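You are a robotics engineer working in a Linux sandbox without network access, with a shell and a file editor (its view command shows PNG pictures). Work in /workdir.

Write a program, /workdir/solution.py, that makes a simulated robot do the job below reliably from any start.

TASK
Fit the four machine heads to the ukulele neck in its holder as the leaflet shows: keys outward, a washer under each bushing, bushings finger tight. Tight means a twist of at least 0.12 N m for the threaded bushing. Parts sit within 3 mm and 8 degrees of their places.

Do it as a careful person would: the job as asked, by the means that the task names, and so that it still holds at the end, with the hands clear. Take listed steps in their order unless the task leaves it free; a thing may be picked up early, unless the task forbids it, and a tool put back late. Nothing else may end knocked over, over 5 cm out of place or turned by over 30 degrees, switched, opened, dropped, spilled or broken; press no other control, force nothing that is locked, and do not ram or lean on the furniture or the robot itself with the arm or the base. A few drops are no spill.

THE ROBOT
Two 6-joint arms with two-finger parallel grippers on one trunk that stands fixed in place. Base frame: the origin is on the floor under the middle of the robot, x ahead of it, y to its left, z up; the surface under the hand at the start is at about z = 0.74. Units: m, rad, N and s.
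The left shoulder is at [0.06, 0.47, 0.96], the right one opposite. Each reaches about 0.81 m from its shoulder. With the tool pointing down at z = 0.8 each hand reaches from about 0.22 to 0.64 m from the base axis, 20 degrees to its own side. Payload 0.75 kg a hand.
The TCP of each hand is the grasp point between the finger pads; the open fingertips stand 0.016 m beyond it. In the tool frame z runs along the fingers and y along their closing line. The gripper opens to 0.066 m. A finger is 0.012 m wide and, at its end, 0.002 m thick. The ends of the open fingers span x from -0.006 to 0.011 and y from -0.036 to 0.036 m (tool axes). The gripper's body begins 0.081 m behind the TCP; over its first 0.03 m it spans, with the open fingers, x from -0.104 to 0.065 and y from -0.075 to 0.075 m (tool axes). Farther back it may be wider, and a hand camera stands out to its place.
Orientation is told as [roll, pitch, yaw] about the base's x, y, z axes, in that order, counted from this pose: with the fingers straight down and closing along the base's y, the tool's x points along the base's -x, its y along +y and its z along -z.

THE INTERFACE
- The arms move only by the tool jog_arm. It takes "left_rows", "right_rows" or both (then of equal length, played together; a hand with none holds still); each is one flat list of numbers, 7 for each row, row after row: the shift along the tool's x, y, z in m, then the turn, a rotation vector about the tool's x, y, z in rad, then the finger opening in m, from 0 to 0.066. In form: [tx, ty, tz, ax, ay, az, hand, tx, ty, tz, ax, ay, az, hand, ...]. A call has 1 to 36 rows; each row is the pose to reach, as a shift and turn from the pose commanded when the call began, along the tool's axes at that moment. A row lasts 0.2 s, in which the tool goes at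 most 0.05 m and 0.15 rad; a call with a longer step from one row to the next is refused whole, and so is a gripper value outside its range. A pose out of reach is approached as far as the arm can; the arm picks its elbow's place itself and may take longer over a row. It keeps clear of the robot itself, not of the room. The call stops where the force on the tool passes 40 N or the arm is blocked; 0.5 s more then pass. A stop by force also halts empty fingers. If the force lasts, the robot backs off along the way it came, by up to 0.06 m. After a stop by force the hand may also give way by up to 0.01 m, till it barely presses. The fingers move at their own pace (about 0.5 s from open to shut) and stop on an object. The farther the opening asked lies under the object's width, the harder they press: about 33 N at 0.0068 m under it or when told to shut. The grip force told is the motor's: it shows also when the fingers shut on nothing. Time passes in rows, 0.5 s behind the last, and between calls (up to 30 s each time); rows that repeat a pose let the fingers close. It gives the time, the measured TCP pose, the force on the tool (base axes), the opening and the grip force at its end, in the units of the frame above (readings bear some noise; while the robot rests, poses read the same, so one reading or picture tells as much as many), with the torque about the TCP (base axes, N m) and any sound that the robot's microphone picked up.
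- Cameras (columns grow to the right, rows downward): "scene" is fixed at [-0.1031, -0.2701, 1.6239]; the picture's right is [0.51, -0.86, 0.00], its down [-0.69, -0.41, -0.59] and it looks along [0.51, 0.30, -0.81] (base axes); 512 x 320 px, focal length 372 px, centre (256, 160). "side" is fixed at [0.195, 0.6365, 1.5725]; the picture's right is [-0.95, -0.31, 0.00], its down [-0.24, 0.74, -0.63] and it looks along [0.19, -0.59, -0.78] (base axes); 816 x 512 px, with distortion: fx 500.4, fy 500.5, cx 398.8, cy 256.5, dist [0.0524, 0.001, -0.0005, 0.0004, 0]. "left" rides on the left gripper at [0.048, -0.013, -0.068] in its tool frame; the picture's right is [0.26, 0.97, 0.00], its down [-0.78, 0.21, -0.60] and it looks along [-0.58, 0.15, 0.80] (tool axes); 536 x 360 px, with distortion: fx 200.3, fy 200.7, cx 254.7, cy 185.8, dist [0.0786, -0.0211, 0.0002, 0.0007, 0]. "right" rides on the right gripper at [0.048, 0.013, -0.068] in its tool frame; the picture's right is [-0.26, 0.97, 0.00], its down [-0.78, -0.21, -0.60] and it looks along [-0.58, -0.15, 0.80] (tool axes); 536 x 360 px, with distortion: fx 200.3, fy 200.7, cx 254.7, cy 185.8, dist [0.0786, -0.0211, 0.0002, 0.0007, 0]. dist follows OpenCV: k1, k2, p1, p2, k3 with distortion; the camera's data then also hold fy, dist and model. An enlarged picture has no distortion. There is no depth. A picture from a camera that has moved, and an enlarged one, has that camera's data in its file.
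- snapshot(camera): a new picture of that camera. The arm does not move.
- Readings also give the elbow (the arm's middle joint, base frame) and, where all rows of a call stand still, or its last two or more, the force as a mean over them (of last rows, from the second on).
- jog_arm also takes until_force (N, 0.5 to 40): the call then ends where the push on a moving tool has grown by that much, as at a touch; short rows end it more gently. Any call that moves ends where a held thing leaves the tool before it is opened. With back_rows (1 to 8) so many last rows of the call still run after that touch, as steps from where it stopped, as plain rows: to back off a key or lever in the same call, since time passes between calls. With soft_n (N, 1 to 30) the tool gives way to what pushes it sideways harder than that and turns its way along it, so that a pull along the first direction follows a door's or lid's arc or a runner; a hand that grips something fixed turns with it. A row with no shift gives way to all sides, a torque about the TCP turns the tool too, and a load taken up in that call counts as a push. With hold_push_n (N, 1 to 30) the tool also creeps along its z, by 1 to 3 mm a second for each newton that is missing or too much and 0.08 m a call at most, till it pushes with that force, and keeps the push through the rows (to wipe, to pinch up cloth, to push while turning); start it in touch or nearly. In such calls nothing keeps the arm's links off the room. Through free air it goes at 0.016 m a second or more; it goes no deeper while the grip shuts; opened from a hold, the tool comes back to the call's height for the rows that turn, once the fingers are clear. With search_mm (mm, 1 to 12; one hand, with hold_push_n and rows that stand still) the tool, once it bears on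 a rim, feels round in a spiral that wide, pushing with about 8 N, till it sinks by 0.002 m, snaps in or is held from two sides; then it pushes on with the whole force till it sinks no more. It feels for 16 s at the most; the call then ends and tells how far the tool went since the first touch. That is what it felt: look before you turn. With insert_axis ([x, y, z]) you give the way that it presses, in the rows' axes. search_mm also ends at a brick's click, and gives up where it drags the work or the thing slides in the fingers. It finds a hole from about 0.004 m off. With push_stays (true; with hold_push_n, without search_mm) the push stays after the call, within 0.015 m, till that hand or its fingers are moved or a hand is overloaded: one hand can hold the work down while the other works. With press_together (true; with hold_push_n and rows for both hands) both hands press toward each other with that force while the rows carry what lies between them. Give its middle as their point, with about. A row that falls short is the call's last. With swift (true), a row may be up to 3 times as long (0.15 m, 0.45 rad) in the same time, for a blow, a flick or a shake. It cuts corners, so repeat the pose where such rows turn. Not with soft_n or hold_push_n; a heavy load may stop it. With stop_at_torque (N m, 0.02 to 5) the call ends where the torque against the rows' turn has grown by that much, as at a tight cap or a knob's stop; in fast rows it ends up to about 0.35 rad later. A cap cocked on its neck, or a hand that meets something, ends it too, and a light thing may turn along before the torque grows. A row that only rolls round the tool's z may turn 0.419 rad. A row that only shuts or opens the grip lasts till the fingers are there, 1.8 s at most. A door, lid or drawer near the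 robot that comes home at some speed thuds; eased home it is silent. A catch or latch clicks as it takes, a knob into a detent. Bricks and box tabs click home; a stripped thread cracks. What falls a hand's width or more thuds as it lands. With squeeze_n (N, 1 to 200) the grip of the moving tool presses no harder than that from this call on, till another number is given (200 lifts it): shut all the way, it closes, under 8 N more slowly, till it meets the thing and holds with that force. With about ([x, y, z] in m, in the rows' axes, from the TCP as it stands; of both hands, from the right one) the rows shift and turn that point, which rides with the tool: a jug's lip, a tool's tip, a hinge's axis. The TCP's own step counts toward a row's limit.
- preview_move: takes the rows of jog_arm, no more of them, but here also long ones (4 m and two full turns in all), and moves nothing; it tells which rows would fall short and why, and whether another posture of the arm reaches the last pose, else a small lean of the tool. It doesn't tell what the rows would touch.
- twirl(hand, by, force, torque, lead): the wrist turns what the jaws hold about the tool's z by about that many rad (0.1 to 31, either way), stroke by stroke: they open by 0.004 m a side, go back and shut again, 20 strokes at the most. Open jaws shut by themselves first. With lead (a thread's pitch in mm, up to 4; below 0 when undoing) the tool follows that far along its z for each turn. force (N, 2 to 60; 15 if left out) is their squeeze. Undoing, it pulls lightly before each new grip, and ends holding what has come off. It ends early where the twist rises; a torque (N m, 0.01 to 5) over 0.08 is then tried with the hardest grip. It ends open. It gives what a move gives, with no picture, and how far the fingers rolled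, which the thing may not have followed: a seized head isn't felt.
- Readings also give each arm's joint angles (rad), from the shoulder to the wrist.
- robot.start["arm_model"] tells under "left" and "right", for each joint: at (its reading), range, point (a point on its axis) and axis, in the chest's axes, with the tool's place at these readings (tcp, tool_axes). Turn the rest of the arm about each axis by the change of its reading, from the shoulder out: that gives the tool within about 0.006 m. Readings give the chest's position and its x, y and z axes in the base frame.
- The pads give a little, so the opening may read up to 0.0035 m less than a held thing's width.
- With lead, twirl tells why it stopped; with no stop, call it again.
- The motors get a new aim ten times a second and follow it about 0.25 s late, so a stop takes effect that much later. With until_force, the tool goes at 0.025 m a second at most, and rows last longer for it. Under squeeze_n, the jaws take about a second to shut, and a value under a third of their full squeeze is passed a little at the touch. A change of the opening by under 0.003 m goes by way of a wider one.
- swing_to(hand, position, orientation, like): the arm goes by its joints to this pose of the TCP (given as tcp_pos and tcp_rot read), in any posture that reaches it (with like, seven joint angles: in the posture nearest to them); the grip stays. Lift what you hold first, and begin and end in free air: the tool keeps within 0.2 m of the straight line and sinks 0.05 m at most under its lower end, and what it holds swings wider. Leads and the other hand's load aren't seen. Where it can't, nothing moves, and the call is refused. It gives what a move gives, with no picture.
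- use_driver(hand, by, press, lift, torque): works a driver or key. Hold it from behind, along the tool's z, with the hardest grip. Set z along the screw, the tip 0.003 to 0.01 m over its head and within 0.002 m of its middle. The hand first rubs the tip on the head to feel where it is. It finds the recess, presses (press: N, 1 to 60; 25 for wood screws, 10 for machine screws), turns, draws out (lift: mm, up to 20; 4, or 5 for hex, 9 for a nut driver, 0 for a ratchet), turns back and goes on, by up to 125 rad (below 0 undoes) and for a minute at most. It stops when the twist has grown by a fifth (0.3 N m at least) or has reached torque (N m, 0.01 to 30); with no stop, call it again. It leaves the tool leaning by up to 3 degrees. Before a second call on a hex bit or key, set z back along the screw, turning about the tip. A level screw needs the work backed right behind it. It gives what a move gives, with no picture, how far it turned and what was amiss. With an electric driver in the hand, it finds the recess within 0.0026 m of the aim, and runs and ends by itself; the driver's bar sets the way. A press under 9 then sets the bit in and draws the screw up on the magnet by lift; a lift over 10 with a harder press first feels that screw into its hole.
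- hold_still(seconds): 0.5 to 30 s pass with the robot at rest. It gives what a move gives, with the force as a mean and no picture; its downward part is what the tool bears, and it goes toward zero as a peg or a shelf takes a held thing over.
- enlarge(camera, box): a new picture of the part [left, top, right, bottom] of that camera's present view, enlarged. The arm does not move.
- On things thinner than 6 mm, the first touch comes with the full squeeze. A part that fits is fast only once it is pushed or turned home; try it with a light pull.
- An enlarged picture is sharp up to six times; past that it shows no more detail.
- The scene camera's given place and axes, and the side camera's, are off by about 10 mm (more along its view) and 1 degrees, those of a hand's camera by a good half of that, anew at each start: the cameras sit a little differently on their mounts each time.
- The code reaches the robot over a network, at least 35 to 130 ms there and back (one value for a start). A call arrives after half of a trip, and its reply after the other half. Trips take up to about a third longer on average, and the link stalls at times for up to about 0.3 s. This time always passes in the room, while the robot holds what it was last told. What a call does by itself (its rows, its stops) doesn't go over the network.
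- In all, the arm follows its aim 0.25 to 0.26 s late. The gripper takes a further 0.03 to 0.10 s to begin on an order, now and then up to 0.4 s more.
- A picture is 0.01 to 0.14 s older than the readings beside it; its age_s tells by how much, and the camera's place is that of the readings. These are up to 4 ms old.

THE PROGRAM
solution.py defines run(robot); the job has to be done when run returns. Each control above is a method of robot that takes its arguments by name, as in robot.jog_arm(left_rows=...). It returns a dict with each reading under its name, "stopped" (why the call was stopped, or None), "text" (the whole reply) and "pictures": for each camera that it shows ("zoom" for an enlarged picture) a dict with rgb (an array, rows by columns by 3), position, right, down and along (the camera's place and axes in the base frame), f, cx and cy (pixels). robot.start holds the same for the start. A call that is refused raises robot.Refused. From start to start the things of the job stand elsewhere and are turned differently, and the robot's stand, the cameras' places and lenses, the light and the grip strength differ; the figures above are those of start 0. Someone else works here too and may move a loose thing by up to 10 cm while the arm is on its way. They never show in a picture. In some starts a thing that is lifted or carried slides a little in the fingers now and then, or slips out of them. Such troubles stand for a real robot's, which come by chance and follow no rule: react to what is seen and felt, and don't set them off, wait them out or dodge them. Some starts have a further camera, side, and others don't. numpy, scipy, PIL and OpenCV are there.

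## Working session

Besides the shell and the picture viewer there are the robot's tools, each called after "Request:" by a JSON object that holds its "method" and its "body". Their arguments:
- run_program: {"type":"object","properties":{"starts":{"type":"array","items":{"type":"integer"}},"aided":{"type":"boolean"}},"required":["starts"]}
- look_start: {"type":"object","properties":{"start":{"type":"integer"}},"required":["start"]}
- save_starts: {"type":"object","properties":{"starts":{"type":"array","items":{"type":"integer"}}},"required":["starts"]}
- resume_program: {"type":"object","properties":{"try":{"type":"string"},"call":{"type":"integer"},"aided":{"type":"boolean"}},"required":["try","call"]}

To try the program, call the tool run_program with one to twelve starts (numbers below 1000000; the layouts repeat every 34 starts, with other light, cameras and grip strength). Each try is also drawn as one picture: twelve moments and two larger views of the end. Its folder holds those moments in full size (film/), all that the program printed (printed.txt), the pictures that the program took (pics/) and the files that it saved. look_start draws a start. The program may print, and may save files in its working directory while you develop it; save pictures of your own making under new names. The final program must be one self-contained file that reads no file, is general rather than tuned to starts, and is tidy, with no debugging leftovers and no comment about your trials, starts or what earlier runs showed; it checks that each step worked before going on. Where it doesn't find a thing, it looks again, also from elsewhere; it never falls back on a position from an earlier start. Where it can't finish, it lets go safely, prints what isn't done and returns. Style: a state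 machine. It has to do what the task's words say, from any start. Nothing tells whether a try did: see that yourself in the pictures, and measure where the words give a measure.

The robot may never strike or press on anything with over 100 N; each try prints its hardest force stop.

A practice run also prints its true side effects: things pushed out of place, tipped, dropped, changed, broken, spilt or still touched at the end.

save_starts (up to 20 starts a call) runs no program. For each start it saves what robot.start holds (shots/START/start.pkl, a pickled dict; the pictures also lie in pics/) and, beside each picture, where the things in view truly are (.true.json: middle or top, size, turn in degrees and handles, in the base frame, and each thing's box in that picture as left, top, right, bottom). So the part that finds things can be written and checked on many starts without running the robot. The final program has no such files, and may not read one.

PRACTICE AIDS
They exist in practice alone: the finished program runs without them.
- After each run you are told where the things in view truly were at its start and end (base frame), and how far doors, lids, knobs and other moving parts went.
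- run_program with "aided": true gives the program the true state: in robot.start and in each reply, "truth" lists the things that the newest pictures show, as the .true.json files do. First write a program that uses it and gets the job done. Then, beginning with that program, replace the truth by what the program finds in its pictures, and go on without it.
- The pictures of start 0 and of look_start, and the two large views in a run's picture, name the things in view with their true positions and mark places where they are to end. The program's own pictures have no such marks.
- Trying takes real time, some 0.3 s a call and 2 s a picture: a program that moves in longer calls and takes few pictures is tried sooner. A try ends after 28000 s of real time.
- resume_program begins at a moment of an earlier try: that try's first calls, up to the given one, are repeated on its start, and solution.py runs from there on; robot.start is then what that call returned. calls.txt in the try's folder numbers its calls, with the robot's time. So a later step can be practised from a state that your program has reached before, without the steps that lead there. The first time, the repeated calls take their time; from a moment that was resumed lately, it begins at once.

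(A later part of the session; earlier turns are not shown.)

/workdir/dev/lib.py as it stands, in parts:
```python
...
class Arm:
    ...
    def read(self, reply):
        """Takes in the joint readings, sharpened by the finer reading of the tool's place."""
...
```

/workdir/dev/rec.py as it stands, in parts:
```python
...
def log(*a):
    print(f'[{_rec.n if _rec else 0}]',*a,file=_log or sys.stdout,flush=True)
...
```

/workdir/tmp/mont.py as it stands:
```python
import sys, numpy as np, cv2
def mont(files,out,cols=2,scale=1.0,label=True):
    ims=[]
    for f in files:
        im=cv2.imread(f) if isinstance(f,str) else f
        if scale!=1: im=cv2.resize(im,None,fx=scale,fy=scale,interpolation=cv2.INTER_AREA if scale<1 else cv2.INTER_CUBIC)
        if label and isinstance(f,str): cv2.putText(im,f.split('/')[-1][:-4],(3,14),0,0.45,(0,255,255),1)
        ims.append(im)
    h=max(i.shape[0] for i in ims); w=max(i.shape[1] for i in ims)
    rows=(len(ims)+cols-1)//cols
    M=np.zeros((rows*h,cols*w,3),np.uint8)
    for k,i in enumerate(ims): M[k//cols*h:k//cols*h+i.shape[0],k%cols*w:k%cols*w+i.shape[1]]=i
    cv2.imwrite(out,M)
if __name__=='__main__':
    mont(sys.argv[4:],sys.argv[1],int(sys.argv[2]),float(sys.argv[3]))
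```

View /workdir/tmp/m.png

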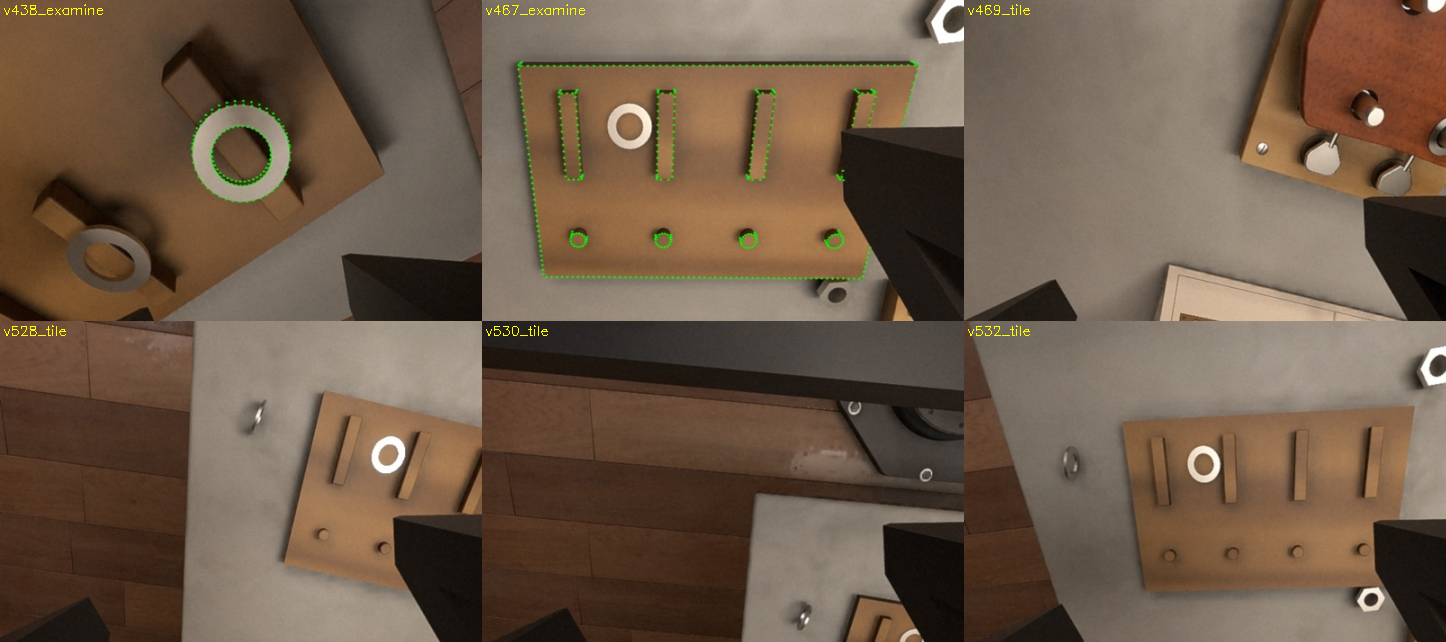

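```bash
cd /workdir; for s in 30 28 21 20; do echo "=== $s"; grep -n -B14 -A3 "SETBACK" runs/038_start$s/log.txt | cut -c1-190 | grep -v "^--"; done
```

```text
=== 30
462-[485] PLAN washer right post None cost 13.0 held to [317.22 -89.71 755.27] lean 0
463-[485] STATE PLACE time 664.6 cpu 74
464-[488] inhand washer merit 0.88 0.0195 [ 0.07 -0.03 -0.01] mm [-0.14  0.01  0.12] deg
465-[489] board merit 0.72 [-0.54 -0.57 -1.47] mm [-0.89  0.28 -0.02] deg
466-[490]   hover [ 0.17 -1.35  1.17]
467-[491]   hover [ 0.39 -0.01  1.07]
468-[492]   hover [ 0.13 -0.44 -0.47]
469-[493] down [0.42 0.99 1.26] mm [-0.18 -0.1   0.68] deg
470-[495] STATE CHOOSE time 676.7 cpu 74
471-[495] PLAN washer left post 3 cost 1.7 from [316.94 -89.26 755.09] lean 0 tilt 15 to [479.36  97.93 787.87] lean 0
472-[495] STATE PICK time 676.7 cpu 74
473-[499] examine washer merit 0.04 len 161 lean 0 [316.94 -89.26 755.09] [ 0.72  0.18 -0.  ] mm [0.   0.   0.38] deg 
474-[501] SECOND LOOK washer merit 0.04
475-[502] examine washer merit 0.64 len 153 lean 0 [316.94 -89.26 755.09] [-0.5  10.45  0.95] mm [-0.    0.   -0.11] deg 
476:[502] SETBACK the washer doesn't lie as it seemed to
477-[502] STATE RECOVER time 695.0 cpu 75
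478-[503] STATE CHOOSE time 696.4 cpu 75
479-[503] PLAN washer left post 3 cost 4.4 from [316.44 -78.81 756.04] lean 0 tilt 25 to [479.36  97.93 787.87] lean 0
480-[503] STATE PICK time 696.4 cpu 76
481-[506] examine washer merit 0.16 len 160 lean 0 [316.44 -78.81 756.04] [ 1.28 -0.71  0.03] mm [0.01 0.   0.02] deg 
482-[507] SECOND LOOK washer merit 0.16
483-[508] examine washer merit 0.70 len 158 lean 0 [316.44 -78.81 756.04] [-0.04  0.21 -0.05] mm [-0.   -0.    0.59] deg 
484-[510]   hover [-0.93 -1.68 -1.4 ]
485-[511]   hover [ 0.51 -0.55 -1.47]
486-[512]   hover [-0.66  0.17 -1.36]
487-[513]   hover [ 0.51  0.67 -0.4 ]
488-[514] gap 0.0 [ 0.47  0.48 -0.13] mm [-0.44  0.34  0.13] deg
489:[515] SETBACK the fingers missed the washer
490-[515] STATE RECOVER time 721.0 cpu 76
491-[516] STATE INSPECT time 722.9 cpu 76
492-[519] base merit 0.66 len 0.21 [0.14 0.25 0.  ] mm [ 0.19 -0.1  -0.14] deg
=== 28
184-[191] examine machine head merit 0.58 len 382 lean 0 [ 455.18 -198.32  765.05] [ 1.66 -0.01  0.13] mm [-0.03 -0.01 -0.95] deg 
185-[192]   hover [-0.44  0.55 -0.87]
186-[193]   hover [ 1.46 -0.95  0.87]
187-[194]   hover [-1.16  0.47 -0.2 ]
188-[195]   hover [-1.23  0.36 -0.61]
189-[196]   hover [-1.23  0.26 -0.61]
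190-[197]   hover [-0.01 -1.62 -0.51]
191-[198]   hover [-0.33 -0.07 -0.33]
192-[199] gap 0.0086 [0.36 0.07 0.02] mm [-0.04 -0.28  0.25] deg
193-[201] inhand machine head merit 0.51 0.0086 [ 0.1   0.04 -0.72] mm [ 0.12 -0.88  0.  ] deg
194-[201] STATE CHOOSE time 329.0 cpu 74
195-[201] PLAN machine head right post 1 cost 1.1 held to [478.54 -12.85 758.53] lean 0
196-[201] STATE PLACE time 329.0 cpu 74
197-[202] stopped: stopped in row 9 (right hand): the held thing left the tool; the commanded pose is now the measured one
198:[202] SETBACK stopped in row 9 (right hand): the held thing left the tool; the commanded pose is now the measured one
199-[202] STATE RECOVER time 331.5 cpu 74
200-[204] STATE INSPECT time 334.3 cpu 74
201-[208] base merit 0.91 len 0.75 [ 0.39 -0.05  0.63] mm [ 0.06  0.08 -0.  ] deg
308-[305] fitted machine head 3 merit 0.46 [-0.49  0.55  0.09] lean 0.3 yaw 0.4
309-[305] STATE CHOOSE time 494.8 cpu 108
310-[305] PLAN neck left post 0 cost 1.1 from [359.82 144.82 754.38] lean 0 tilt 5 to [501.78  13.94 774.53] lean 0
311-[305] STATE PICK time 494.8 cpu 108
312-[308] examine neck merit 0.92 len 1386 lean 0 [359.82 144.82 754.38] [-0.24 -2.65 -1.62] mm [-0.05  0.21 -0.03] deg 
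313-[309]   hover [-0.29  1.82  1.77]
314-[310]   hover [0.33 0.72 0.77]
315-[311]   hover [0.57 0.3  1.36]
316-[312]   hover [-0.13  0.23  0.28]
317-[313] gap 0.0453 [ 0.28  0.2  -0.36] mm [ 0.36 -0.05  0.43] deg
318-[315] inhand neck merit 0.84 0.0453 [-0.39  0.03  0.68] mm [ 0.03 -0.34 -0.05] deg
319-[315] STATE CHOOSE time 512.3 cpu 111
320-[315] PLAN neck left post 0 cost 0.5 held to [501.78  13.94 774.53] lean 0
321-[315] STATE PLACE time 512.3 cpu 111
322:[316] SETBACK the neck has left the fingers
323-[316] STATE RECOVER time 515.0 cpu 111
324-[321] STATE INSPECT_NECK time 524.8 cpu 111
325-[325] neck 0.08 holder 0.70 off [ 3.44 -0.64 19.9 ] mm [-0.54  0.54 -0.25] deg from guess [ 3.44 -0.64 19.9 ] mm [-0.54  0.54 -0.25] deg
=== 21
104-[112] candidate machine head merit 0.60 lean 0
105-[113] examine machine head merit 0.54 len 403 lean 0 [ 444.55 -314.08  765.52] [-0.22 -0.68 -0.17] mm [-0.04  0.01  0.31] deg 
106-[115] tile [ 0.59 -0.34  0.74] right 424 45 86
107-[115] candidate machine head merit 0.55 lean 0
108-[116] examine machine head merit 0.65 len 386 lean 0 [ 551.39 -326.31  765.49] [0.03 0.63 0.07] mm [-0.08 -0.08 -1.45] deg 
109-[116] STOCK [('neck', [349, 127, 754], 0, 0.91), ('washer board', [340, -250, 748], 0, 0.84), ('machine head', [444, -207, 765], 0, 0.69), ('machine head', [529, -181, 765], 0, 0.6), ('b
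110-[116] STATE CHOOSE time 223.4 cpu 72
111-[116] PLAN machine head right post 2 cost 3.4 from [ 551.63 -326.27  765.58] lean 0 tilt 30 to [528.77  -4.82 758.46] lean 0
112-[116] STATE PICK time 223.4 cpu 72
113-[119] examine machine head merit 0.57 len 409 lean 0 [ 551.63 -326.27  765.58] [ 0.04 -1.27 -0.65] mm [-0.05  0.29  1.11] deg 
114-[120]   hover [-0.74 -0.02  0.27]
115-[121]   hover [-0.66 -0.15  0.38]
116-[122] gap 0.0087 [-0.1  -0.22 -0.61] mm [ 0.13 -0.02 -0.4 ] deg
117-[124] inhand machine head merit 0.21 0.009 [-5.23 -6.95 -6.96] mm [-11.81   9.62  -4.15] deg
118:[124] SETBACK the machine head isn't seen in the fingers
119-[124] STATE RECOVER time 236.3 cpu 74
120-[126] inhand machine head merit 0.23 0.009 [-4.58 -6.57 -7.9 ] mm [-11.37   9.89  -2.95] deg
121-[130] STATE INSPECT time 248.5 cpu 76
=== 20
714-[726] base merit 0.53 len 0.58 [-0.54 -0.09  0.32] mm [-0.2   0.34  0.01] deg
715-[727] post merit 0.38 len 0.048 [1.37 0.36 0.05]
716-[727] fitted bushing 2 merit 0.63 [-1.15 -0.73  0.7 ] lean 0.5 yaw 0.5
717-[728]   hover [-2.47 -0.28  2.34]
718-[729]   hover [ 0.    0.08 -2.28]
719-[730]   hover [ 0.54 -0.28 -0.67]
720-[731]   stroke gap 16.4 torque 0.03 [ 0.38  0.36 -0.54] 
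721-[732]   stroke gap 16.4 torque 0.11 [-0.41 -0.41 -0.66] 
722-[733]   hover [-0.02 -0.42 -0.59]
723-[734]   stroke gap 16.4 torque 0.06 [0.2  0.65 0.22] 
724-[735]   stroke gap 16.6 torque 0.24 [ 0.61  0.03 -0.56] 
725-[736]   hover [ 0.53 -1.43  0.25]
726-[737]   hover [-0.42 -0.25  0.89]
727-[738] stopped: stopped in row 10 (right hand): the held thing left the tool; the commanded pose is now the measured one
728:[738] SETBACK stopped in row 10 (right hand): the held thing left the tool; the commanded pose is now the measured one
729-[738] STATE RECOVER time 1320.1 cpu 102
730-[740] STATE INSPECT time 1323.4 cpu 102
731-[744] base merit 0.68 len 0.14 [ 0.58 -1.05  0.  ] mm [ 0.16  0.24 -0.16] deg
```

```bash
cd /workdir; cat > tmp/hz.py <<'E'
import re,glob,sys,numpy as np
def vec(s): return np.array([float(x) for x in re.findall(r'-?\d+\.?\d*(?:e-?\d+)?',s)])
rows=[]
for d in sorted(glob.glob('runs/03[5-8]_start*')):
    try: L=open(d+'/log.txt').read().splitlines()
    except: continue
    seq=[];kind=None
    for l in L:
        if 'PLAN' in l: kind=l.split()[2]
        m=re.match(r'\[(\d+)\]\s+hover \[(.*)\]',l)
        if m: seq.append(vec(m.group(2))); continue
        if seq:
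            z=np.array([v[2] for v in seq])
            flips=int(((z[1:]*z[:-1]<0)&(abs(z[1:])>0.9)&(abs(z[:-1])>0.9)).sum())
            rows.append((d,l[:70],kind,len(seq),flips,np.round(z,1).tolist()))
            seq=[]
print(len(rows))
import collections
print(collections.Counter(r[4] for r in rows))
for r in rows:
    if r[4]>=3: print(r)
E
python3 tmp/hz.py | cut -c1-260 | tail -70
```

```text
6108
Counter({0: 5371, 1: 564, 2: 128, 3: 32, 4: 7, 5: 4, 6: 1, 7: 1})
('runs/035_start103', '[432] gap 0.0195 [ 0.51 -0.38  0.44] mm [-0.01  0.49 -0.41] deg', 'washer', 5, 3, [-2.6, 1.1, -1.7, 1.8, -0.4])
('runs/035_start103', '[685]   stroke gap 16.3 torque -0.03 [ 0.37 -0.41  2.02] ', 'bushing', 6, 3, [1.6, -2.5, -0.9, 2.2, -1.8, -1.9])
('runs/035_start106', '[220] gap 0.0087 [-0.19  0.25  0.45] mm [0.32 0.44 0.12] deg', 'machine', 8, 3, [3.1, 1.5, -3.4, -2.8, -1.2, 2.8, 2.4, -1.3])
('runs/035_start106', '[427] SUNK washer right 2 1 tilt 33 [ 0.44  0.1  22.46] [-0.04 -0.42 1', 'washer', 7, 3, [-0.9, 3.9, -1.4, 3.0, 1.0, -3.5, -0.0])
('runs/035_start106', '[563] SUNK bushing left 0 0 tilt 10 [ 0.04 -0.26 28.46] [ 0.17 -0.3  2', 'bushing', 13, 3, [0.8, 1.2, 0.9, 1.1, 1.1, 1.2, 3.4, -1.2, -3.0, 1.3, -2.6, -1.9, 0.6])
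('runs/035_start106', '[605]   stroke gap 16.5 torque -0.04 [-0.67  0.46  0.44] ', 'bushing', 6, 3, [-0.9, -1.4, 1.1, -1.5, -1.2, 1.7])
('runs/036_start102', '[185] SUNK machine head right 0 0 tilt 20 [-0.55 -0.34  8.14] [1.09 2.', 'machine', 14, 3, [0.1, 0.4, 0.9, 1.6, -1.5, -2.6, -3.2, 1.0, 1.0, 1.2, 2.4, 2.4, -2.3, -0.4])
('runs/036_start102', '[231] SUNK machine head right 0 4 tilt 20 [-0.98 -0.52  8.94] [1.33 1.', 'machine', 14, 3, [4.6, -2.8, -2.7, 5.3, 5.4, -0.7, 3.2, -2.2, -2.0, -4.0, -0.6, 0.1, 0.3, 0.4])
('runs/036_start102', '[742] SUNK washer right 3 0 tilt 19 [ 1.51  0.69 28.08] [ 0.2  -0.61 1', 'washer', 14, 3, [4.7, 2.6, -2.9, -3.9, -2.7, 5.2, 1.8, -0.5, 1.1, 1.3, -3.8, -2.6, 0.6, 1.9])
('runs/036_start102', '[797] SUNK bushing right 0 0 tilt 15 [ 0.19 -0.48 28.62] [ 2.03  1.59 ', 'bushing', 14, 4, [1.3, 1.8, -2.2, -2.4, -4.3, 2.4, 1.7, 2.8, 5.8, -4.9, -3.2, -3.3, 1.0, 0.7])
('runs/036_start102', '[1283]   stroke gap 16.4 torque -0.01 [0.81 0.3  0.63] ', 'bushing', 6, 3, [-1.0, 1.4, -2.9, -1.1, 1.2, 0.8])
('runs/036_start102', '[1299]   stroke gap 16.1 torque 0.0 [0.73 0.66 3.23] ', 'bushing', 6, 3, [-1.1, 1.5, -1.0, -1.4, -1.5, 3.2])
('runs/036_start109', '[190] gap 0.0088 [-0.18  0.07  0.14] mm [ 0.31  0.47 -0.19] deg', 'machine', 8, 3, [1.1, -2.3, 1.0, -0.6, -0.6, -1.2, -1.4, 1.8])
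('runs/036_start110', '[503] gap 0.0195 [0.05 0.13 0.69] mm [-0.63  0.16 -0.02] deg', 'washer', 8, 3, [-1.5, 1.1, -2.2, -2.8, -3.4, 5.8, 4.7, -0.9])
('runs/036_start110', '[736]   stroke gap 16.1 torque 0.02 [ 0.59 -0.47  2.36] ', 'bushing', 6, 3, [-1.1, 3.6, -2.1, -1.8, -3.1, 1.4])
('runs/036_start110', '[818] SUNK bushing right 1 1 tilt 30 [ 0.17 -0.32 29.93] [ 0.82  1.1  ', 'bushing', 14, 6, [3.4, 3.1, 3.0, -4.3, -3.9, 1.2, -2.0, 3.5, 2.8, -2.5, -2.1, 1.7, 0.2, 0.4])
('runs/036_start110', '[1244] gap 0.0161 [-0.52  0.13  0.44] mm [-0.11 -0.31  0.01] deg', 'bushing', 6, 3, [2.6, -4.8, 1.3, -1.6, -2.9, -0.4])
('runs/036_start111', '[420] gap 0.0194 [-0.07  0.75 -0.59] mm [-0.14 -0.17 -0.08] deg', 'washer', 8, 4, [0.8, -2.8, 2.9, 2.1, -1.4, -4.6, 1.4, -1.1])
('runs/036_start111', '[684]   stroke gap 16.4 torque 0.03 [-0.37  0.33 -0.49] ', 'bushing', 6, 3, [-1.3, -0.9, 1.2, -2.8, 1.0, -0.6])
('runs/036_start111', '[937] gap 0.0161 [ 0.19 -0.67  0.95] mm [ 0.41  0.12 -0.15] deg', 'bushing', 5, 4, [-2.6, 1.8, -1.2, 1.7, -0.9])
('runs/036_start111', '[1349]   stroke gap 16.3 torque 0.08 [ 1.36 -0.81 -0.77] ', 'bushing', 6, 3, [-0.9, 1.1, -1.8, -1.2, 2.8, -0.6])
('runs/036_start112', '[123] gap 0.0087 [-0.31 -0.24 -0.83] mm [0.35 0.09 0.27] deg', 'machine', 5, 3, [-1.8, 1.0, -1.7, 2.1, 0.9])
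('runs/036_start112', '[618]   stroke gap 16.5 torque 0.07 [-0.1  -0.14 -1.86] ', 'bushing', 6, 3, [1.9, 1.3, -1.5, -1.0, 3.2, -1.5])
('runs/036_start114', '[113] gap 0.0086 [-0.76 -0.43 -0.4 ] mm [-0.23 -0.09 -0.05] deg', 'machine', 6, 4, [-2.4, 1.7, -1.9, 1.7, -1.0, 0.6])
('runs/036_start114', '[141] gap 0.0086 [-2.3   0.26 -4.59] mm [ 0.35 -0.86 -0.02] deg', 'machine', 7, 3, [-0.8, 4.5, -1.2, -6.3, 3.1, -1.3, -0.2])
('runs/036_start117', '[218] SUNK machine head right 3 1 tilt 39 [-0.17 -0.13  9.47] [-0.32 -', 'machine', 11, 4, [2.1, 2.2, 2.0, 1.6, 2.0, -2.4, 3.5, -4.0, -3.0, -2.0, 1.0])
('runs/036_start141', '[593] SUNK washer left 2 0 tilt 21 [-0.31  0.28 21.9 ] [-1.13  1.16  9', 'washer', 8, 3, [-1.2, 2.3, -2.8, -6.4, 3.7, 8.1, -0.7, -0.6])
('runs/036_start141', '[690]   stroke gap 16.3 torque 0.01 [-0.4  -0.02  0.12] ', 'bushing', 6, 3, [3.4, -1.0, 1.3, 2.1, -1.5, -3.9])
('runs/037_start139', '[935]   stroke gap 16.4 torque -0.01 [0.52 0.01 1.21] ', 'bushing', 6, 3, [2.2, -1.2, 0.9, -2.8, -2.1, 0.6])
('runs/037_start147', '[88] gap 0.0086 [-0.65  0.76 -0.7 ] mm [-0.01 -0.31 -0.34] deg', 'machine', 6, 5, [-1.7, 1.0, -1.0, 2.3, -2.5, 1.0])
('runs/037_start147', '[421] gap 0.0197 [0.   1.26 0.45] mm [-0.4   0.22 -0.25] deg', 'washer', 7, 5, [-1.3, 2.2, -2.0, 1.7, -1.7, 1.4, -0.5])
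('runs/037_start147', '[511] gap 0.0194 [ 0.32 -0.88 -0.3 ] mm [-0.66  0.13  0.24] deg', 'washer', 8, 3, [-0.9, 1.1, -1.0, 0.8, -1.9, 1.6, -1.8, 0.1])
('runs/037_start147', '[573] SUNK washer right 3 0 tilt 19 [-0.26 -0.5  23.44] [-0.53  0.02 1', 'washer', 10, 3, [0.3, 1.2, -2.5, 4.9, 1.7, 1.4, -2.2, -3.2, 0.7, 0.9])
('runs/037_start151', '[446] release [0.04 1.34 9.46]', 'washer', 14, 4, [-1.0, -1.6, 3.6, -1.6, -1.5, -1.6, -1.5, 1.8, 1.3, -1.5, -1.6, -1.7, -1.6, -1.3])
('runs/038_start20', '[946]   stroke gap 16.4 torque 0.02 [ 0.44  0.68 -1.9 ] ', 'bushing', 6, 3, [2.8, -2.0, -1.6, 1.1, 1.5, -2.0])
('runs/038_start21', '[326] neck 0.57 holder 0.60 off [ 0.88  0.54 40.21] mm [0.13 0.25 0.13', 'neck', 9, 3, [-1.4, -4.8, -3.9, 5.3, 4.4, -2.9, -1.0, -1.8, 1.3])
('runs/038_start23', '[448] gap 0.001 [ 1.14 -1.18 -3.09] mm [0.13 0.53 0.12] deg', 'washer', 8, 7, [1.9, -1.4, 3.3, -2.1, 3.2, -1.7, 1.5, -1.1])
('runs/038_start26', '[285] neck 0.61 holder 0.67 off [ 0.11  0.31 37.26] mm [-0.29 -0.25  0', 'neck', 13, 3, [1.5, 4.2, 2.2, 2.6, -4.2, -3.9, -4.2, 2.5, 2.0, 3.1, 3.5, -1.5, -1.3])
('runs/038_start26', '[883]   stroke gap 16.3 torque 0.01 [ 0.27 -0.2   0.53] ', 'bushing', 6, 3, [2.7, 1.0, -1.0, 0.9, -1.2, -1.9])
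('runs/038_start26', '[908]   stroke gap 16.4 torque -0.02 [-0.08 -0.33  0.43] ', 'bushing', 6, 3, [1.0, -1.2, 1.3, 1.8, -3.3, -4.5])
('runs/038_start28', '[957] SUNK bushing right 2 9 tilt 34 [-0.53 -1.03 27.46] [-1.02 -0.29 ', 'bushing', 14, 5, [4.2, -2.2, -1.7, 1.1, -1.0, -1.1, 1.0, 1.7, 0.9, 4.0, -1.4, -1.5, -2.5, -1.1])
('runs/038_start28', '[1400] gap 0.0161 [-1.41 -0.07 -1.72] mm [ 0.28 -0.09 -0.07] deg', 'bushing', 8, 3, [-2.2, -1.7, -1.3, 4.2, -2.7, -5.1, 2.9, 3.4])
('runs/038_start28', '[1503]   stroke gap 16.5 torque -0.02 [ 0.36  0.03 -0.3 ] ', 'bushing', 6, 3, [2.4, -1.4, 2.1, -2.5, -1.6, -0.3])
('runs/038_start28', '[1601]   stroke gap 16.5 torque -0.01 [0.03 0.27 0.27] ', 'bushing', 6, 4, [1.8, -1.8, 1.0, -2.2, 1.6, 0.3])
('runs/038_start30', '[862] gap 0.0162 [ 0.19  0.1  -0.69] mm [0.39 0.05 0.1 ] deg', 'bushing', 7, 5, [1.0, -1.0, 3.6, -2.2, 2.7, -2.9, 0.6])
```

```bash
cd /workdir; R=runs/038_start30; sed -n 440,461p $R/log.txt | cut -c1-200;  sed -n 492,560p $R/log.txt | grep -v "hover\|tile" | cut -c1-200; python3 tmp/mont.py tmp/m.png 3 0.9 $R/v489_board.jpg $R/v499_examine.jpg $R/v502_examine.jpg $R/v506_examine.jpg $R/v508_examine.jpg runs/038_start21/v124_inhand.jpg
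```

```text
[462]   hover [-0.21 -0.47  0.73]
[463]   hover [-0.21 -0.47  0.73]
[464]   hover [-0.09 -0.48  0.83]
[465]   hover [ 0.1  -0.67  0.82]
[466]   hover [ 0.2  -0.52  0.91]
[467]   hover [ 0.29 -0.52  0.91]
[468]   hover [ 0.11 -0.31  0.41]
[468] release [ 0.2  -0.39  5.  ]
[471] base merit 0.63 len 0.36 [-0.19  0.38  0.07] mm [-0.17 -0.28 -0.14] deg
[472] post merit 0.95 len 0.048 [-0.01 -0.27  0.01]
[472] fitted washer 2 merit 0.86 [0.52 0.48 0.23] lean 0.2 yaw 0.6
[472] STATE CHOOSE time 644.1 cpu 73
[472] PLAN washer right post 3 cost 6.8 from [ 318.93 -134.24  756.21] lean 0 tilt 40 to [479.36  97.93 787.87] lean 0
[472] STATE PICK time 644.1 cpu 73
[476] examine washer merit 0.92 len 162 lean 0 [ 318.93 -134.24  756.21] [-1.33  0.85 -0.54] mm [0.01 0.07 0.16] deg 
[478]   hover [-0.99 -1.57  0.02]
[479]   hover [-0.92 -1.4   0.12]
[480]   hover [ 0.4  -0.68  1.2 ]
[481]   hover [ 0.58 -0.27  0.36]
[483] gap 0.0195 [ 2.02 -1.27  2.58] mm [-0.03 -0.28 -0.14] deg
[485] inhand washer merit 0.93 0.0195 [ 0.29 -0.23  0.07] mm [-4.31  0.51  3.9 ] deg
[485] STATE CHOOSE time 664.6 cpu 74
[519] base merit 0.66 len 0.21 [0.14 0.25 0.  ] mm [ 0.19 -0.1  -0.14] deg
[520] post merit 0.83 len 0.048 [-0.12  0.31 -0.  ]
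[520] fitted washer 0 merit 0.84 [-0.43 -0.12 -0.08] lean 0.4 yaw 0.1
[521] base merit 0.63 len 0.34 [ 0.14  0.39 -0.47] mm [ 0.37 -0.23 -0.37] deg
[522] post merit 0.92 len 0.048 [ 0.08 -0.16  0.  ]
[522] fitted washer 1 merit 0.89 [ 0.12 -0.06  0.37] lean 0.2 yaw -0.6
[523] base merit 0.66 len 0.47 [-0.23  0.02 -0.14] mm [ 0.02 -0.11 -0.25] deg
[524] post merit 0.80 len 0.048 [ 0.03 -0.13  0.  ]
[524] fitted washer 2 merit 0.80 [0.51 0.49 0.23] lean 0.1 yaw -0.2
[525] base merit 0.54 len 0.61 [-0.29  0.01 -0.43] mm [-0.01 -0.11 -0.29] deg
[526] post merit 0.73 len 0.048 [ 0.08 -0.02  0.01]
[526] fitted washer 3 merit 0.18 [ 0.09 -1.31  7.05] lean 0.2 yaw -0.0
[526] STATE SURVEY time 727.3 cpu 77
[530] candidate washer board merit 0.68 lean 0
[531] examine washer board merit 0.83 len 1207 lean 1 [ 340.  -119.4  748.1] [ 0.34  1.05 -1.59] mm [ 0.49 -0.15  0.07] deg 
[541] candidate washer merit 0.89 lean 0
[542] examine washer merit 0.87 len 163 lean 0 [316.62 -81.4  749.49] [-0.33  0.12  0.02] mm [-0.02 -0.01  0.18] deg 
[542] candidate bushing merit 0.55 lean 0
[543] examine bushing merit 0.77 len 165 lean 0 [263.74 -44.74 746.58] [-0.16 -0.15 -0.12] mm [0.01 0.06 1.77] deg [(0, 0.77), (0, 0.77)]
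[545] candidate bushing merit 0.62 lean 0
[546] examine bushing merit 0.78 len 163 lean 0 [ 452.67 -114.55  746.6 ] [-0.43 -0.4  -0.11] mm [ 0.03  0.01 -5.59] deg [(0, 0.78), (0, 0.78), (180, 0.36)]
[548] candidate bushing merit 0.59 lean 0
[549] examine bushing merit 0.61 len 167 lean 0 [ 355.91 -259.84  746.56] [ 0.4  -0.28 -0.16] mm [0.01 0.02 0.69] deg [(0, 0.61), (0, 0.59)]
[549] candidate bushing merit 0.57 lean 0
[550] examine bushing merit 0.67 len 161 lean 0 [ 246.07 -188.85  746.58] [-0.15  0.2  -0.1 ] mm [ 0.02  0.01 -0.65] deg [(0, 0.67), (0, 0.66)]
[550] STOCK [('washer board', [341, -120, 747], 1, 0.83), ('washer', [316, -81, 750], 0, 0.87), ('bushing', [264, -45, 746], 0, 0.77), ('bushing', [453, -115, 746], 0, 0.78), ('bushing', [356, -260, 7
[550] STATE CHOOSE time 768.3 cpu 84
[550] PLAN washer right post None cost 12.4 from [316.29 -81.28 749.51] lean 0 tilt 5 to [314.58 -52.65 754.87] lean 0
[550] STATE PICK time 768.3 cpu 84
[553] examine washer merit 0.72 len 159 lean 0 [316.29 -81.28 749.51] [ 0.38  0.32 -0.43] mm [-0.    0.01 -0.05] deg 
[558] gap 0.0198 [-0.57  0.88  1.22] mm [-0.12  0.02  0.18] deg
[560] inhand washer merit 0.81 0.0198 [ 0.13  0.27 -0.03] mm [ 0.69  0.22 -0.13] deg
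[560] STATE CHOOSE time 783.5 cpu 84
[560] PLAN washer right post None cost 4.7 held to [314.58 -52.65 754.87] lean 0
[560] STATE PLACE time 783.5 cpu 85
[563] inhand washer merit 0.79 0.0198 [ 0.03  0.07 -0.15] mm [-0.16  0.05 -0.02] deg
[564] board merit 0.50 [-0.39  2.18 -0.15] mm [ 0.37  0.05 -1.08] deg
[567] down [-0.37 -0.44  0.52] mm [ 0.28 -0.11  0.14] deg
[569] STATE CHOOSE time 795.5 cpu 85
[569] PLAN washer left post 3 cost 0.7 from [317.9  -51.75 755.47] lean 0 tilt 10 to [479.36  97.93 787.87] lean 0
[569] STATE PICK time 795.5 cpu 85
[573] examine washer merit 0.92 len 161 lean 0 [317.9  -51.75 755.47] [-1.65  0.44  2.01] mm [ 0.08 -0.05 -0.16] deg 
[581] gap 0.0195 [ 0.5   0.29 -0.03] mm [-0.01  0.56 -0.03] deg
[583] inhand washer merit 0.82 0.0195 [-0.23 -0.27  0.58] mm [ 0.31  1.19 -1.26] deg
[583] STATE CHOOSE time 818.6 cpu 86
[583] PLAN washer left post 3 cost 0.6 held to [479.36  97.93 787.87] lean 0
[583] STATE PLACE time 818.6 cpu 86
[586] inhand washer merit 0.84 0.0195 [-0.03 -0.05  0.06] mm [ 0.1   0.24 -0.24] deg
[587] base merit 0.54 len 0.52 [-0.08 -0.13  0.25] mm [-0.11 -0.18 -0.26] deg
[588] post merit 0.84 len 0.048 [ 0.26 -0.05  0.01]
```

View /workdir/tmp/m.png

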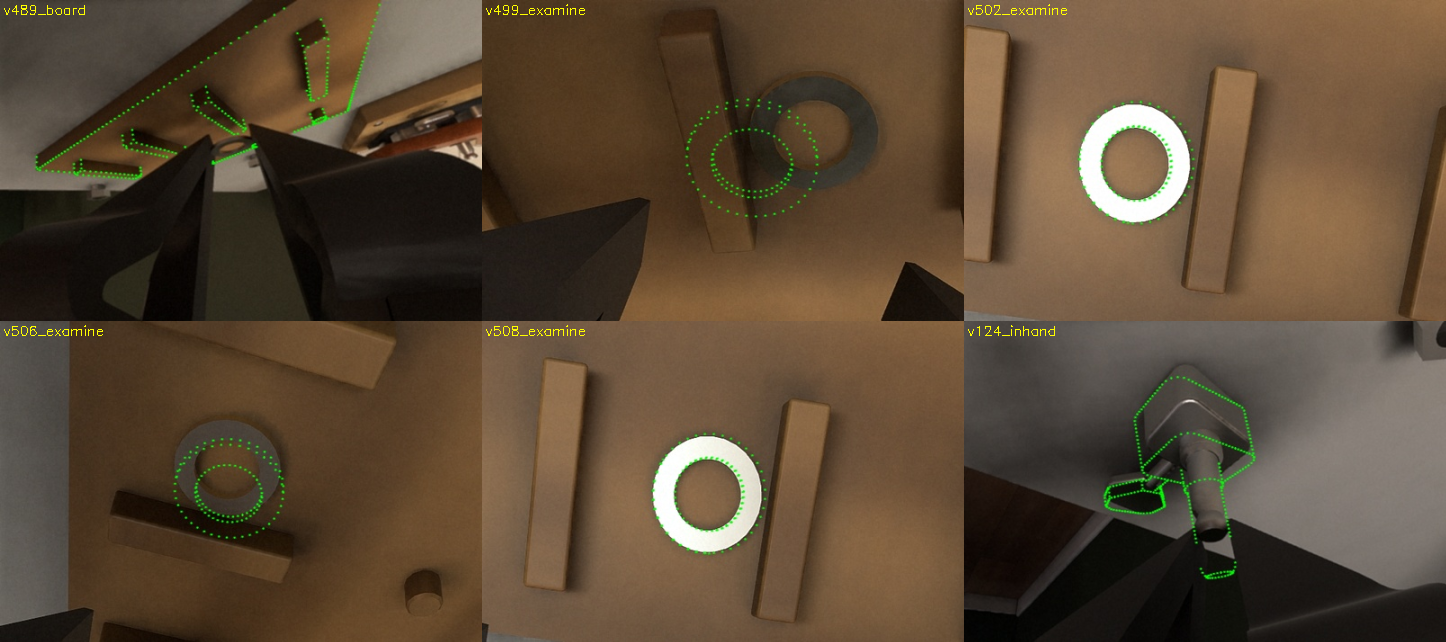

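```bash
cd /workdir; cat src/p3_vision.py
```

```text
# ---------------------------------------------------------------------------------------------
# Vision
# ---------------------------------------------------------------------------------------------


def camera_pose(picture):
    return squared(picture["position"], [picture["right"], picture["down"], picture["along"]])


def sample(image, pixels):
    pixels = pixels.astype(np.float32)
    return cv2.remap(image, pixels[..., 0], pixels[..., 1], cv2.INTER_LINEAR, borderMode=cv2.BORDER_REPLICATE)


def slopes(image):
    return [cv2.Sobel(image, -1, *order, scale=1 / 8) for order in ((1, 0), (0, 1))]


class View:
    """An undistorted picture with its camera's pose and the things that stand in its way."""

    def __init__(self, picture, camera, blockers=()):
        self.rgb, self.f, self.camera = picture["rgb"], picture["f"], camera
        self.centre = np.array([picture["cx"], picture["cy"]]) - 0.5
        self.size = np.array(self.rgb.shape[1::-1])
        self.blockers, self.cache = list(blockers), {}

    def image(self, blur):
        return cv2.GaussianBlur(np.log(self.rgb.astype(np.float32) + 12), (0, 0), blur)

    def gradient(self, blur):
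        """The slopes of the log colours, scaled to a step's height, and the level of their noise."""
        if blur not in self.cache:
            field = np.dstack(slopes(self.image(blur))) * np.float32(2.5 * np.hypot(blur, 0.7))
            self.cache = {blur: (field, np.quantile(norm(field[::5, ::5]), 0.35))}
        return self.cache[blur]

    def hidden(self, points):
        hidden = np.zeros(len(points), bool)
        for solids, M in self.blockers:
            hidden |= hidden_by(solids, carry(inverse(M), points), carry(inverse(M), self.camera[:3, 3]))
        return hidden

    def pixels(self, points):
        P = carry(inverse(self.camera), points)
        return self.f * P[..., :2] / np.maximum(P[..., 2:], 1e-4) + self.centre

    def shows(self, points, border=4):
        pixels = self.pixels(points)
        return ((pixels > border) & (pixels < self.size - border)).all(-1) & ~self.hidden(points)

    def grey(self, shape, M):
        """Whether a shape's upper faces look like metal there, and not like wood."""
        points = carry(M, np.vstack([0.85 * solid.upper + 0.15 * solid.upper.mean(0) for solid in shape.solids]))
        colours = np.log(sample(self.rgb, self.pixels(points)[None])[0] + 12.0)
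        return np.median(colours[:, 0] - colours[:, 2]) < 0.48

    def edges(self, shape, M, reach):
        """For each seen point of a shape: its Jacobian, the way to the nearest edge, a weight."""
        index = shape.seen(carry(inverse(M), self.camera[:3, 3]))
        index = index[self.shows(carry(M, shape.points[index]))]
        if len(index) < 4:
            return np.zeros((0, 6)), np.zeros(0), np.zeros(0), np.zeros(0)
        points = carry(M, shape.points[index])
        pixels = self.pixels(points)
        along = unit(self.pixels(points + 1e-4 * shape.tangents[index] @ M[:3, :3].T) - pixels)
        across = along[:, ::-1] * [1, -1]
        scale = carry(inverse(self.camera), points)[:, 2] / self.f
        wide = max(reach / np.median(scale), 1.5)
        field, noise = self.gradient(1.0 if wide < 7 else 1.8)
        steps = np.linspace(-1, 1, 2 * int(min(2 * wide, 16)) + 3) * (wide + 0.5)
        line = pixels[:, None] + across[:, None] * steps[:, None]
        slope = sum(sample(field, line + along[:, None] * k) for k in (-2, 0, 2)).reshape(*line.shape, 3) / 3
        strength = norm(np.einsum("nkdc,nd->nkc", slope, across))
        skew = norm(np.einsum("nkdc,nd->nkc", slope, along))
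        floor = 0.012 + 1.2 * noise
        peaks = (strength > np.roll(strength, 1, 1)) & (strength >= np.roll(strength, -1, 1))
        merit = peaks * (skew < 0.45 * strength) * np.clip(strength / floor - 1, 0, None)
        merit = (merit / (merit + 2))[:, 1:-1]
        rows = np.arange(len(index))
        best = (merit * np.exp(-(steps[1:-1] / wide) ** 2)).argmax(1)
        a, b, c = (strength[rows, best + k] for k in range(3))
        offset = steps[best + 1] + (steps[1] - steps[0]) * np.clip((a - c) / np.minimum(a - 2 * b + c, -1e-9) / 2, -1, 1)
        normal = np.c_[across, -(across * (pixels - self.centre)).sum(1) / self.f] @ self.camera[:3, :3].T
        return (np.c_[normal, np.cross(points - M[:3, 3], normal)], offset * scale,
                np.minimum(3 * merit[rows, best], 1), shape.lengths[index])


class Fit:
    """A shape's pose, refined on the edges in some views.

    spread says how far the first guess may be off, along and about the given axes; reaches say, in
    millimetres, how far the edges are sought in each round. quality is the share of them that match.
    """

    def __init__(self, views, shape, guess, spread, reaches, axes=np.eye(3)):
        both = np.kron(np.eye(2), axes)
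        prior = both @ np.diag(1 / np.square(spread)) @ both.T
        M = guess
        for reach in np.array(reaches) * MM:
            J, offset, found, length = map(np.concatenate, zip(*(view.edges(shape, M, reach) for view in views)))
            off = np.r_[M[:3, 3] - guess[:3, 3], turn_vector(M[:3, :3] @ guess[:3, :3].T)]
            step = np.zeros(6)
            for width in (0.8, 0.55, 0.4, 0.3):
                miss = (offset - J @ step) / (width * reach)
                weight = found * length / (1 + miss ** 2) ** 2 / (4 * MM * (0.3 * reach) ** 2)
                self.information = J.T * weight @ J
                step = np.linalg.solve(self.information + prior, J.T @ (weight * offset) - prior @ off)
            M = pose(M[:3, 3] + step[:3], turn(step[3:]) @ M[:3, :3])
        self.pose, self.length = M, length.sum()
        matched = found * length * (abs(offset - J @ step) < 0.5 * reach)
        self.quality = matched.sum() / (self.length + 1e-9)
        # The merit also counts the quality among the edges of the direction that matches worst.
        shares = (J[:, :3] @ views[0].camera[:3, :2] @ ring(1, corners=16)[:8].T) ** 4
        self.merit = (self.quality + (matched @ shares / (length @ shares + 1e-9)).min()) / 2


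def best_fit(view, shape, guesses, enough, *options):
    """The best fit from some first guesses; it stops at one whose merit is enough."""
    fits = []
    for guess in guesses:
        fits.append(Fit([view], shape, guess, *options))
        if fits[-1].merit > enough:
            break
    return max(fits, key=lambda fit: fit.merit)


class Plan:
    """A view's edges, sorted by direction, on a level grid of squares at some height."""

    CELL = 20

    def __init__(self, view, low, high, z, grain, pad=90):
        self.view, self.low, self.z, self.grain, self.pad = view, np.array(low), z, grain, pad
        self.counts = np.ceil((np.array(high) - low) / grain).astype(int)
        grid = np.dstack(np.meshgrid(*(np.arange(-self.pad, n + self.pad) for n in self.counts)))
        points = np.dstack([grid * grain + low, np.full(grid.shape[:2], z)])
        coarse = points[2::4, 2::4]
        self.open = view.shows(coarse.reshape(-1, 3), 1).reshape(coarse.shape[:2]).astype(np.uint8)
        self.open = cv2.resize(self.open, None, fx=4, fy=4, interpolation=cv2.INTER_NEAREST)
        self.open = cv2.erode(np.pad(self.open, (0, 4))[:grid.shape[0], :grid.shape[1]], np.ones((5, 5)))
        if not self.open.any():
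            self.maps, self.busy = np.zeros((8, *self.open.shape), np.int8), self.open
            return
        fine = view.f * grain / np.median(norm(points[self.open > 0] - view.camera[:3, 3]))
        image = cv2.GaussianBlur(sample(view.image(max(0.5, 0.45 * fine)), view.pixels(points)), (0, 0), 0.6)
        gx, gy = slopes(image)
        angle = np.arctan2(2 * (gx * gy).sum(2), (gx * gx - gy * gy).sum(2)) / 2
        strength, step = np.sqrt((gx * gx + gy * gy).sum(2)), np.dstack([np.cos(angle), np.sin(angle)])
        ahead, behind = (sample(strength, grid + self.pad + step * k) for k in (1, -1))
        sharp = strength - np.minimum(*(sample(strength, grid + self.pad + step * k) for k in (2.5, -2.5)))
        floor = 0.004 + np.quantile(strength[self.open > 0], 0.35)
        edge = (strength >= np.maximum(ahead, behind)) * self.open * np.clip(sharp / floor / 2.5 - 0.3, 0, 1)
        maps = []
        for k in range(8):
            near = np.clip(1.7 - abs(wrap(angle - k * np.pi / 8, np.pi)) / (np.pi / 12), 0, 1)
            maps.append(cv2.GaussianBlur(cv2.dilate((edge * near).astype(np.float32), np.ones((3, 3))), (0, 0), 0.8))
        maps = np.array(maps)
        self.maps = np.round(100 * (maps - 0.7 * maps.mean(0) - 0.3 * np.roll(maps, 4, 0))).astype(np.int8)
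        self.busy = cv2.blur(edge.astype(np.float32), (21, 21))

    def cast(self, points):
        """The squares in which the camera sees these points."""
        eye = self.view.camera[:3, 3]
        flat = eye[:2] + (points[..., :2] - eye[:2]) * (eye[2] - self.z) / np.maximum(eye[2] - points[..., 2:], 0.01)
        return (flat - self.low) / self.grain + self.pad

    def trace(self, shape, M, shifts=0):
        """The squares and the directions of a shape's seen edges."""
        index = shape.sketch((self.view.camera[:3, 3] - M[:3, 3]) @ M[:3, :3])
        points = carry(M, shape.points[index]) + shifts
        squares = self.cast(points)
        along = self.cast(points + 1e-4 * shape.tangents[index] @ M[:3, :3].T) - squares
        bins = np.round(np.arctan2(along[..., 1], along[..., 0]) * 8 / np.pi + 4).astype(int) % 8
        return np.round(squares).astype(int), bins

    def best(self, shape, rests, shifts):
        """The best match of a tall shape, whose looks change too much from place to place for a scan."""
        matches = []
        for rest in rests:
            squares, bins = self.trace(shape, rest, shifts[:, None])
            squares = np.clip(squares, 0, np.array(self.maps.shape[:0:-1]) - 1)
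            scores = self.maps[bins, squares[..., 1], squares[..., 0]].mean(1) / 65
            matches.append((scores.max(), shifted(rest, shifts[scores.argmax()])))
        return max(matches, key=lambda match: match[0])

    def scan(self, shape, rests, least):
        """Each cell's best match, as (score, pose); rests are the poses to try round the origin."""
        matches = []
        windows = np.lib.stride_tricks.sliding_window_view(self.maps, (2 * self.CELL,) * 2, (1, 2))
        limit = np.array(windows.shape[2:0:-1]) - 1
        for cell in itertools.product(*(range(0, n, 2 * self.CELL) for n in self.counts)):
            x, y = np.array(cell) + self.pad
            region = np.s_[y:y + 2 * self.CELL, x:x + 2 * self.CELL]
            if shape.size < self.CELL * 2 * self.grain and (self.busy[region] * self.open[region]).max() < 0.025:
                continue
            middle = np.r_[(np.array(cell) + self.CELL) * self.grain + self.low, 0]
            best = least, None
            for rest in rests:
                M = shifted(rest, middle)
                squares, bins = self.trace(shape, M)
                corner = np.clip(squares - self.CELL, 0, limit)
                # The edges along the main direction and those across it have to match both.
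                waves = np.exp(0.25j * np.pi * bins)
                along = (waves * waves.sum().conj()).real > 0
                scores = np.minimum(*(windows[bins[group], corner[group, 1], corner[group, 0]].sum(0, dtype=np.int16)
                                      / np.float32(65 * group.sum() + 1) for group in (along, ~along)))
                row, column = divmod(scores.argmax(), 2 * self.CELL)
                score = float(scores[row, column])
                if score > best[0]:
                    best = score, shifted(M, np.array([column - self.CELL, row - self.CELL, 0]) * self.grain)
            if best[1] is not None:
                matches.append(best)
        return sorted(matches, key=lambda match: -match[0])


def spun(rest, yaws):
    return [level((0, 0, 0), yaw) @ rest for yaw in yaws]
```

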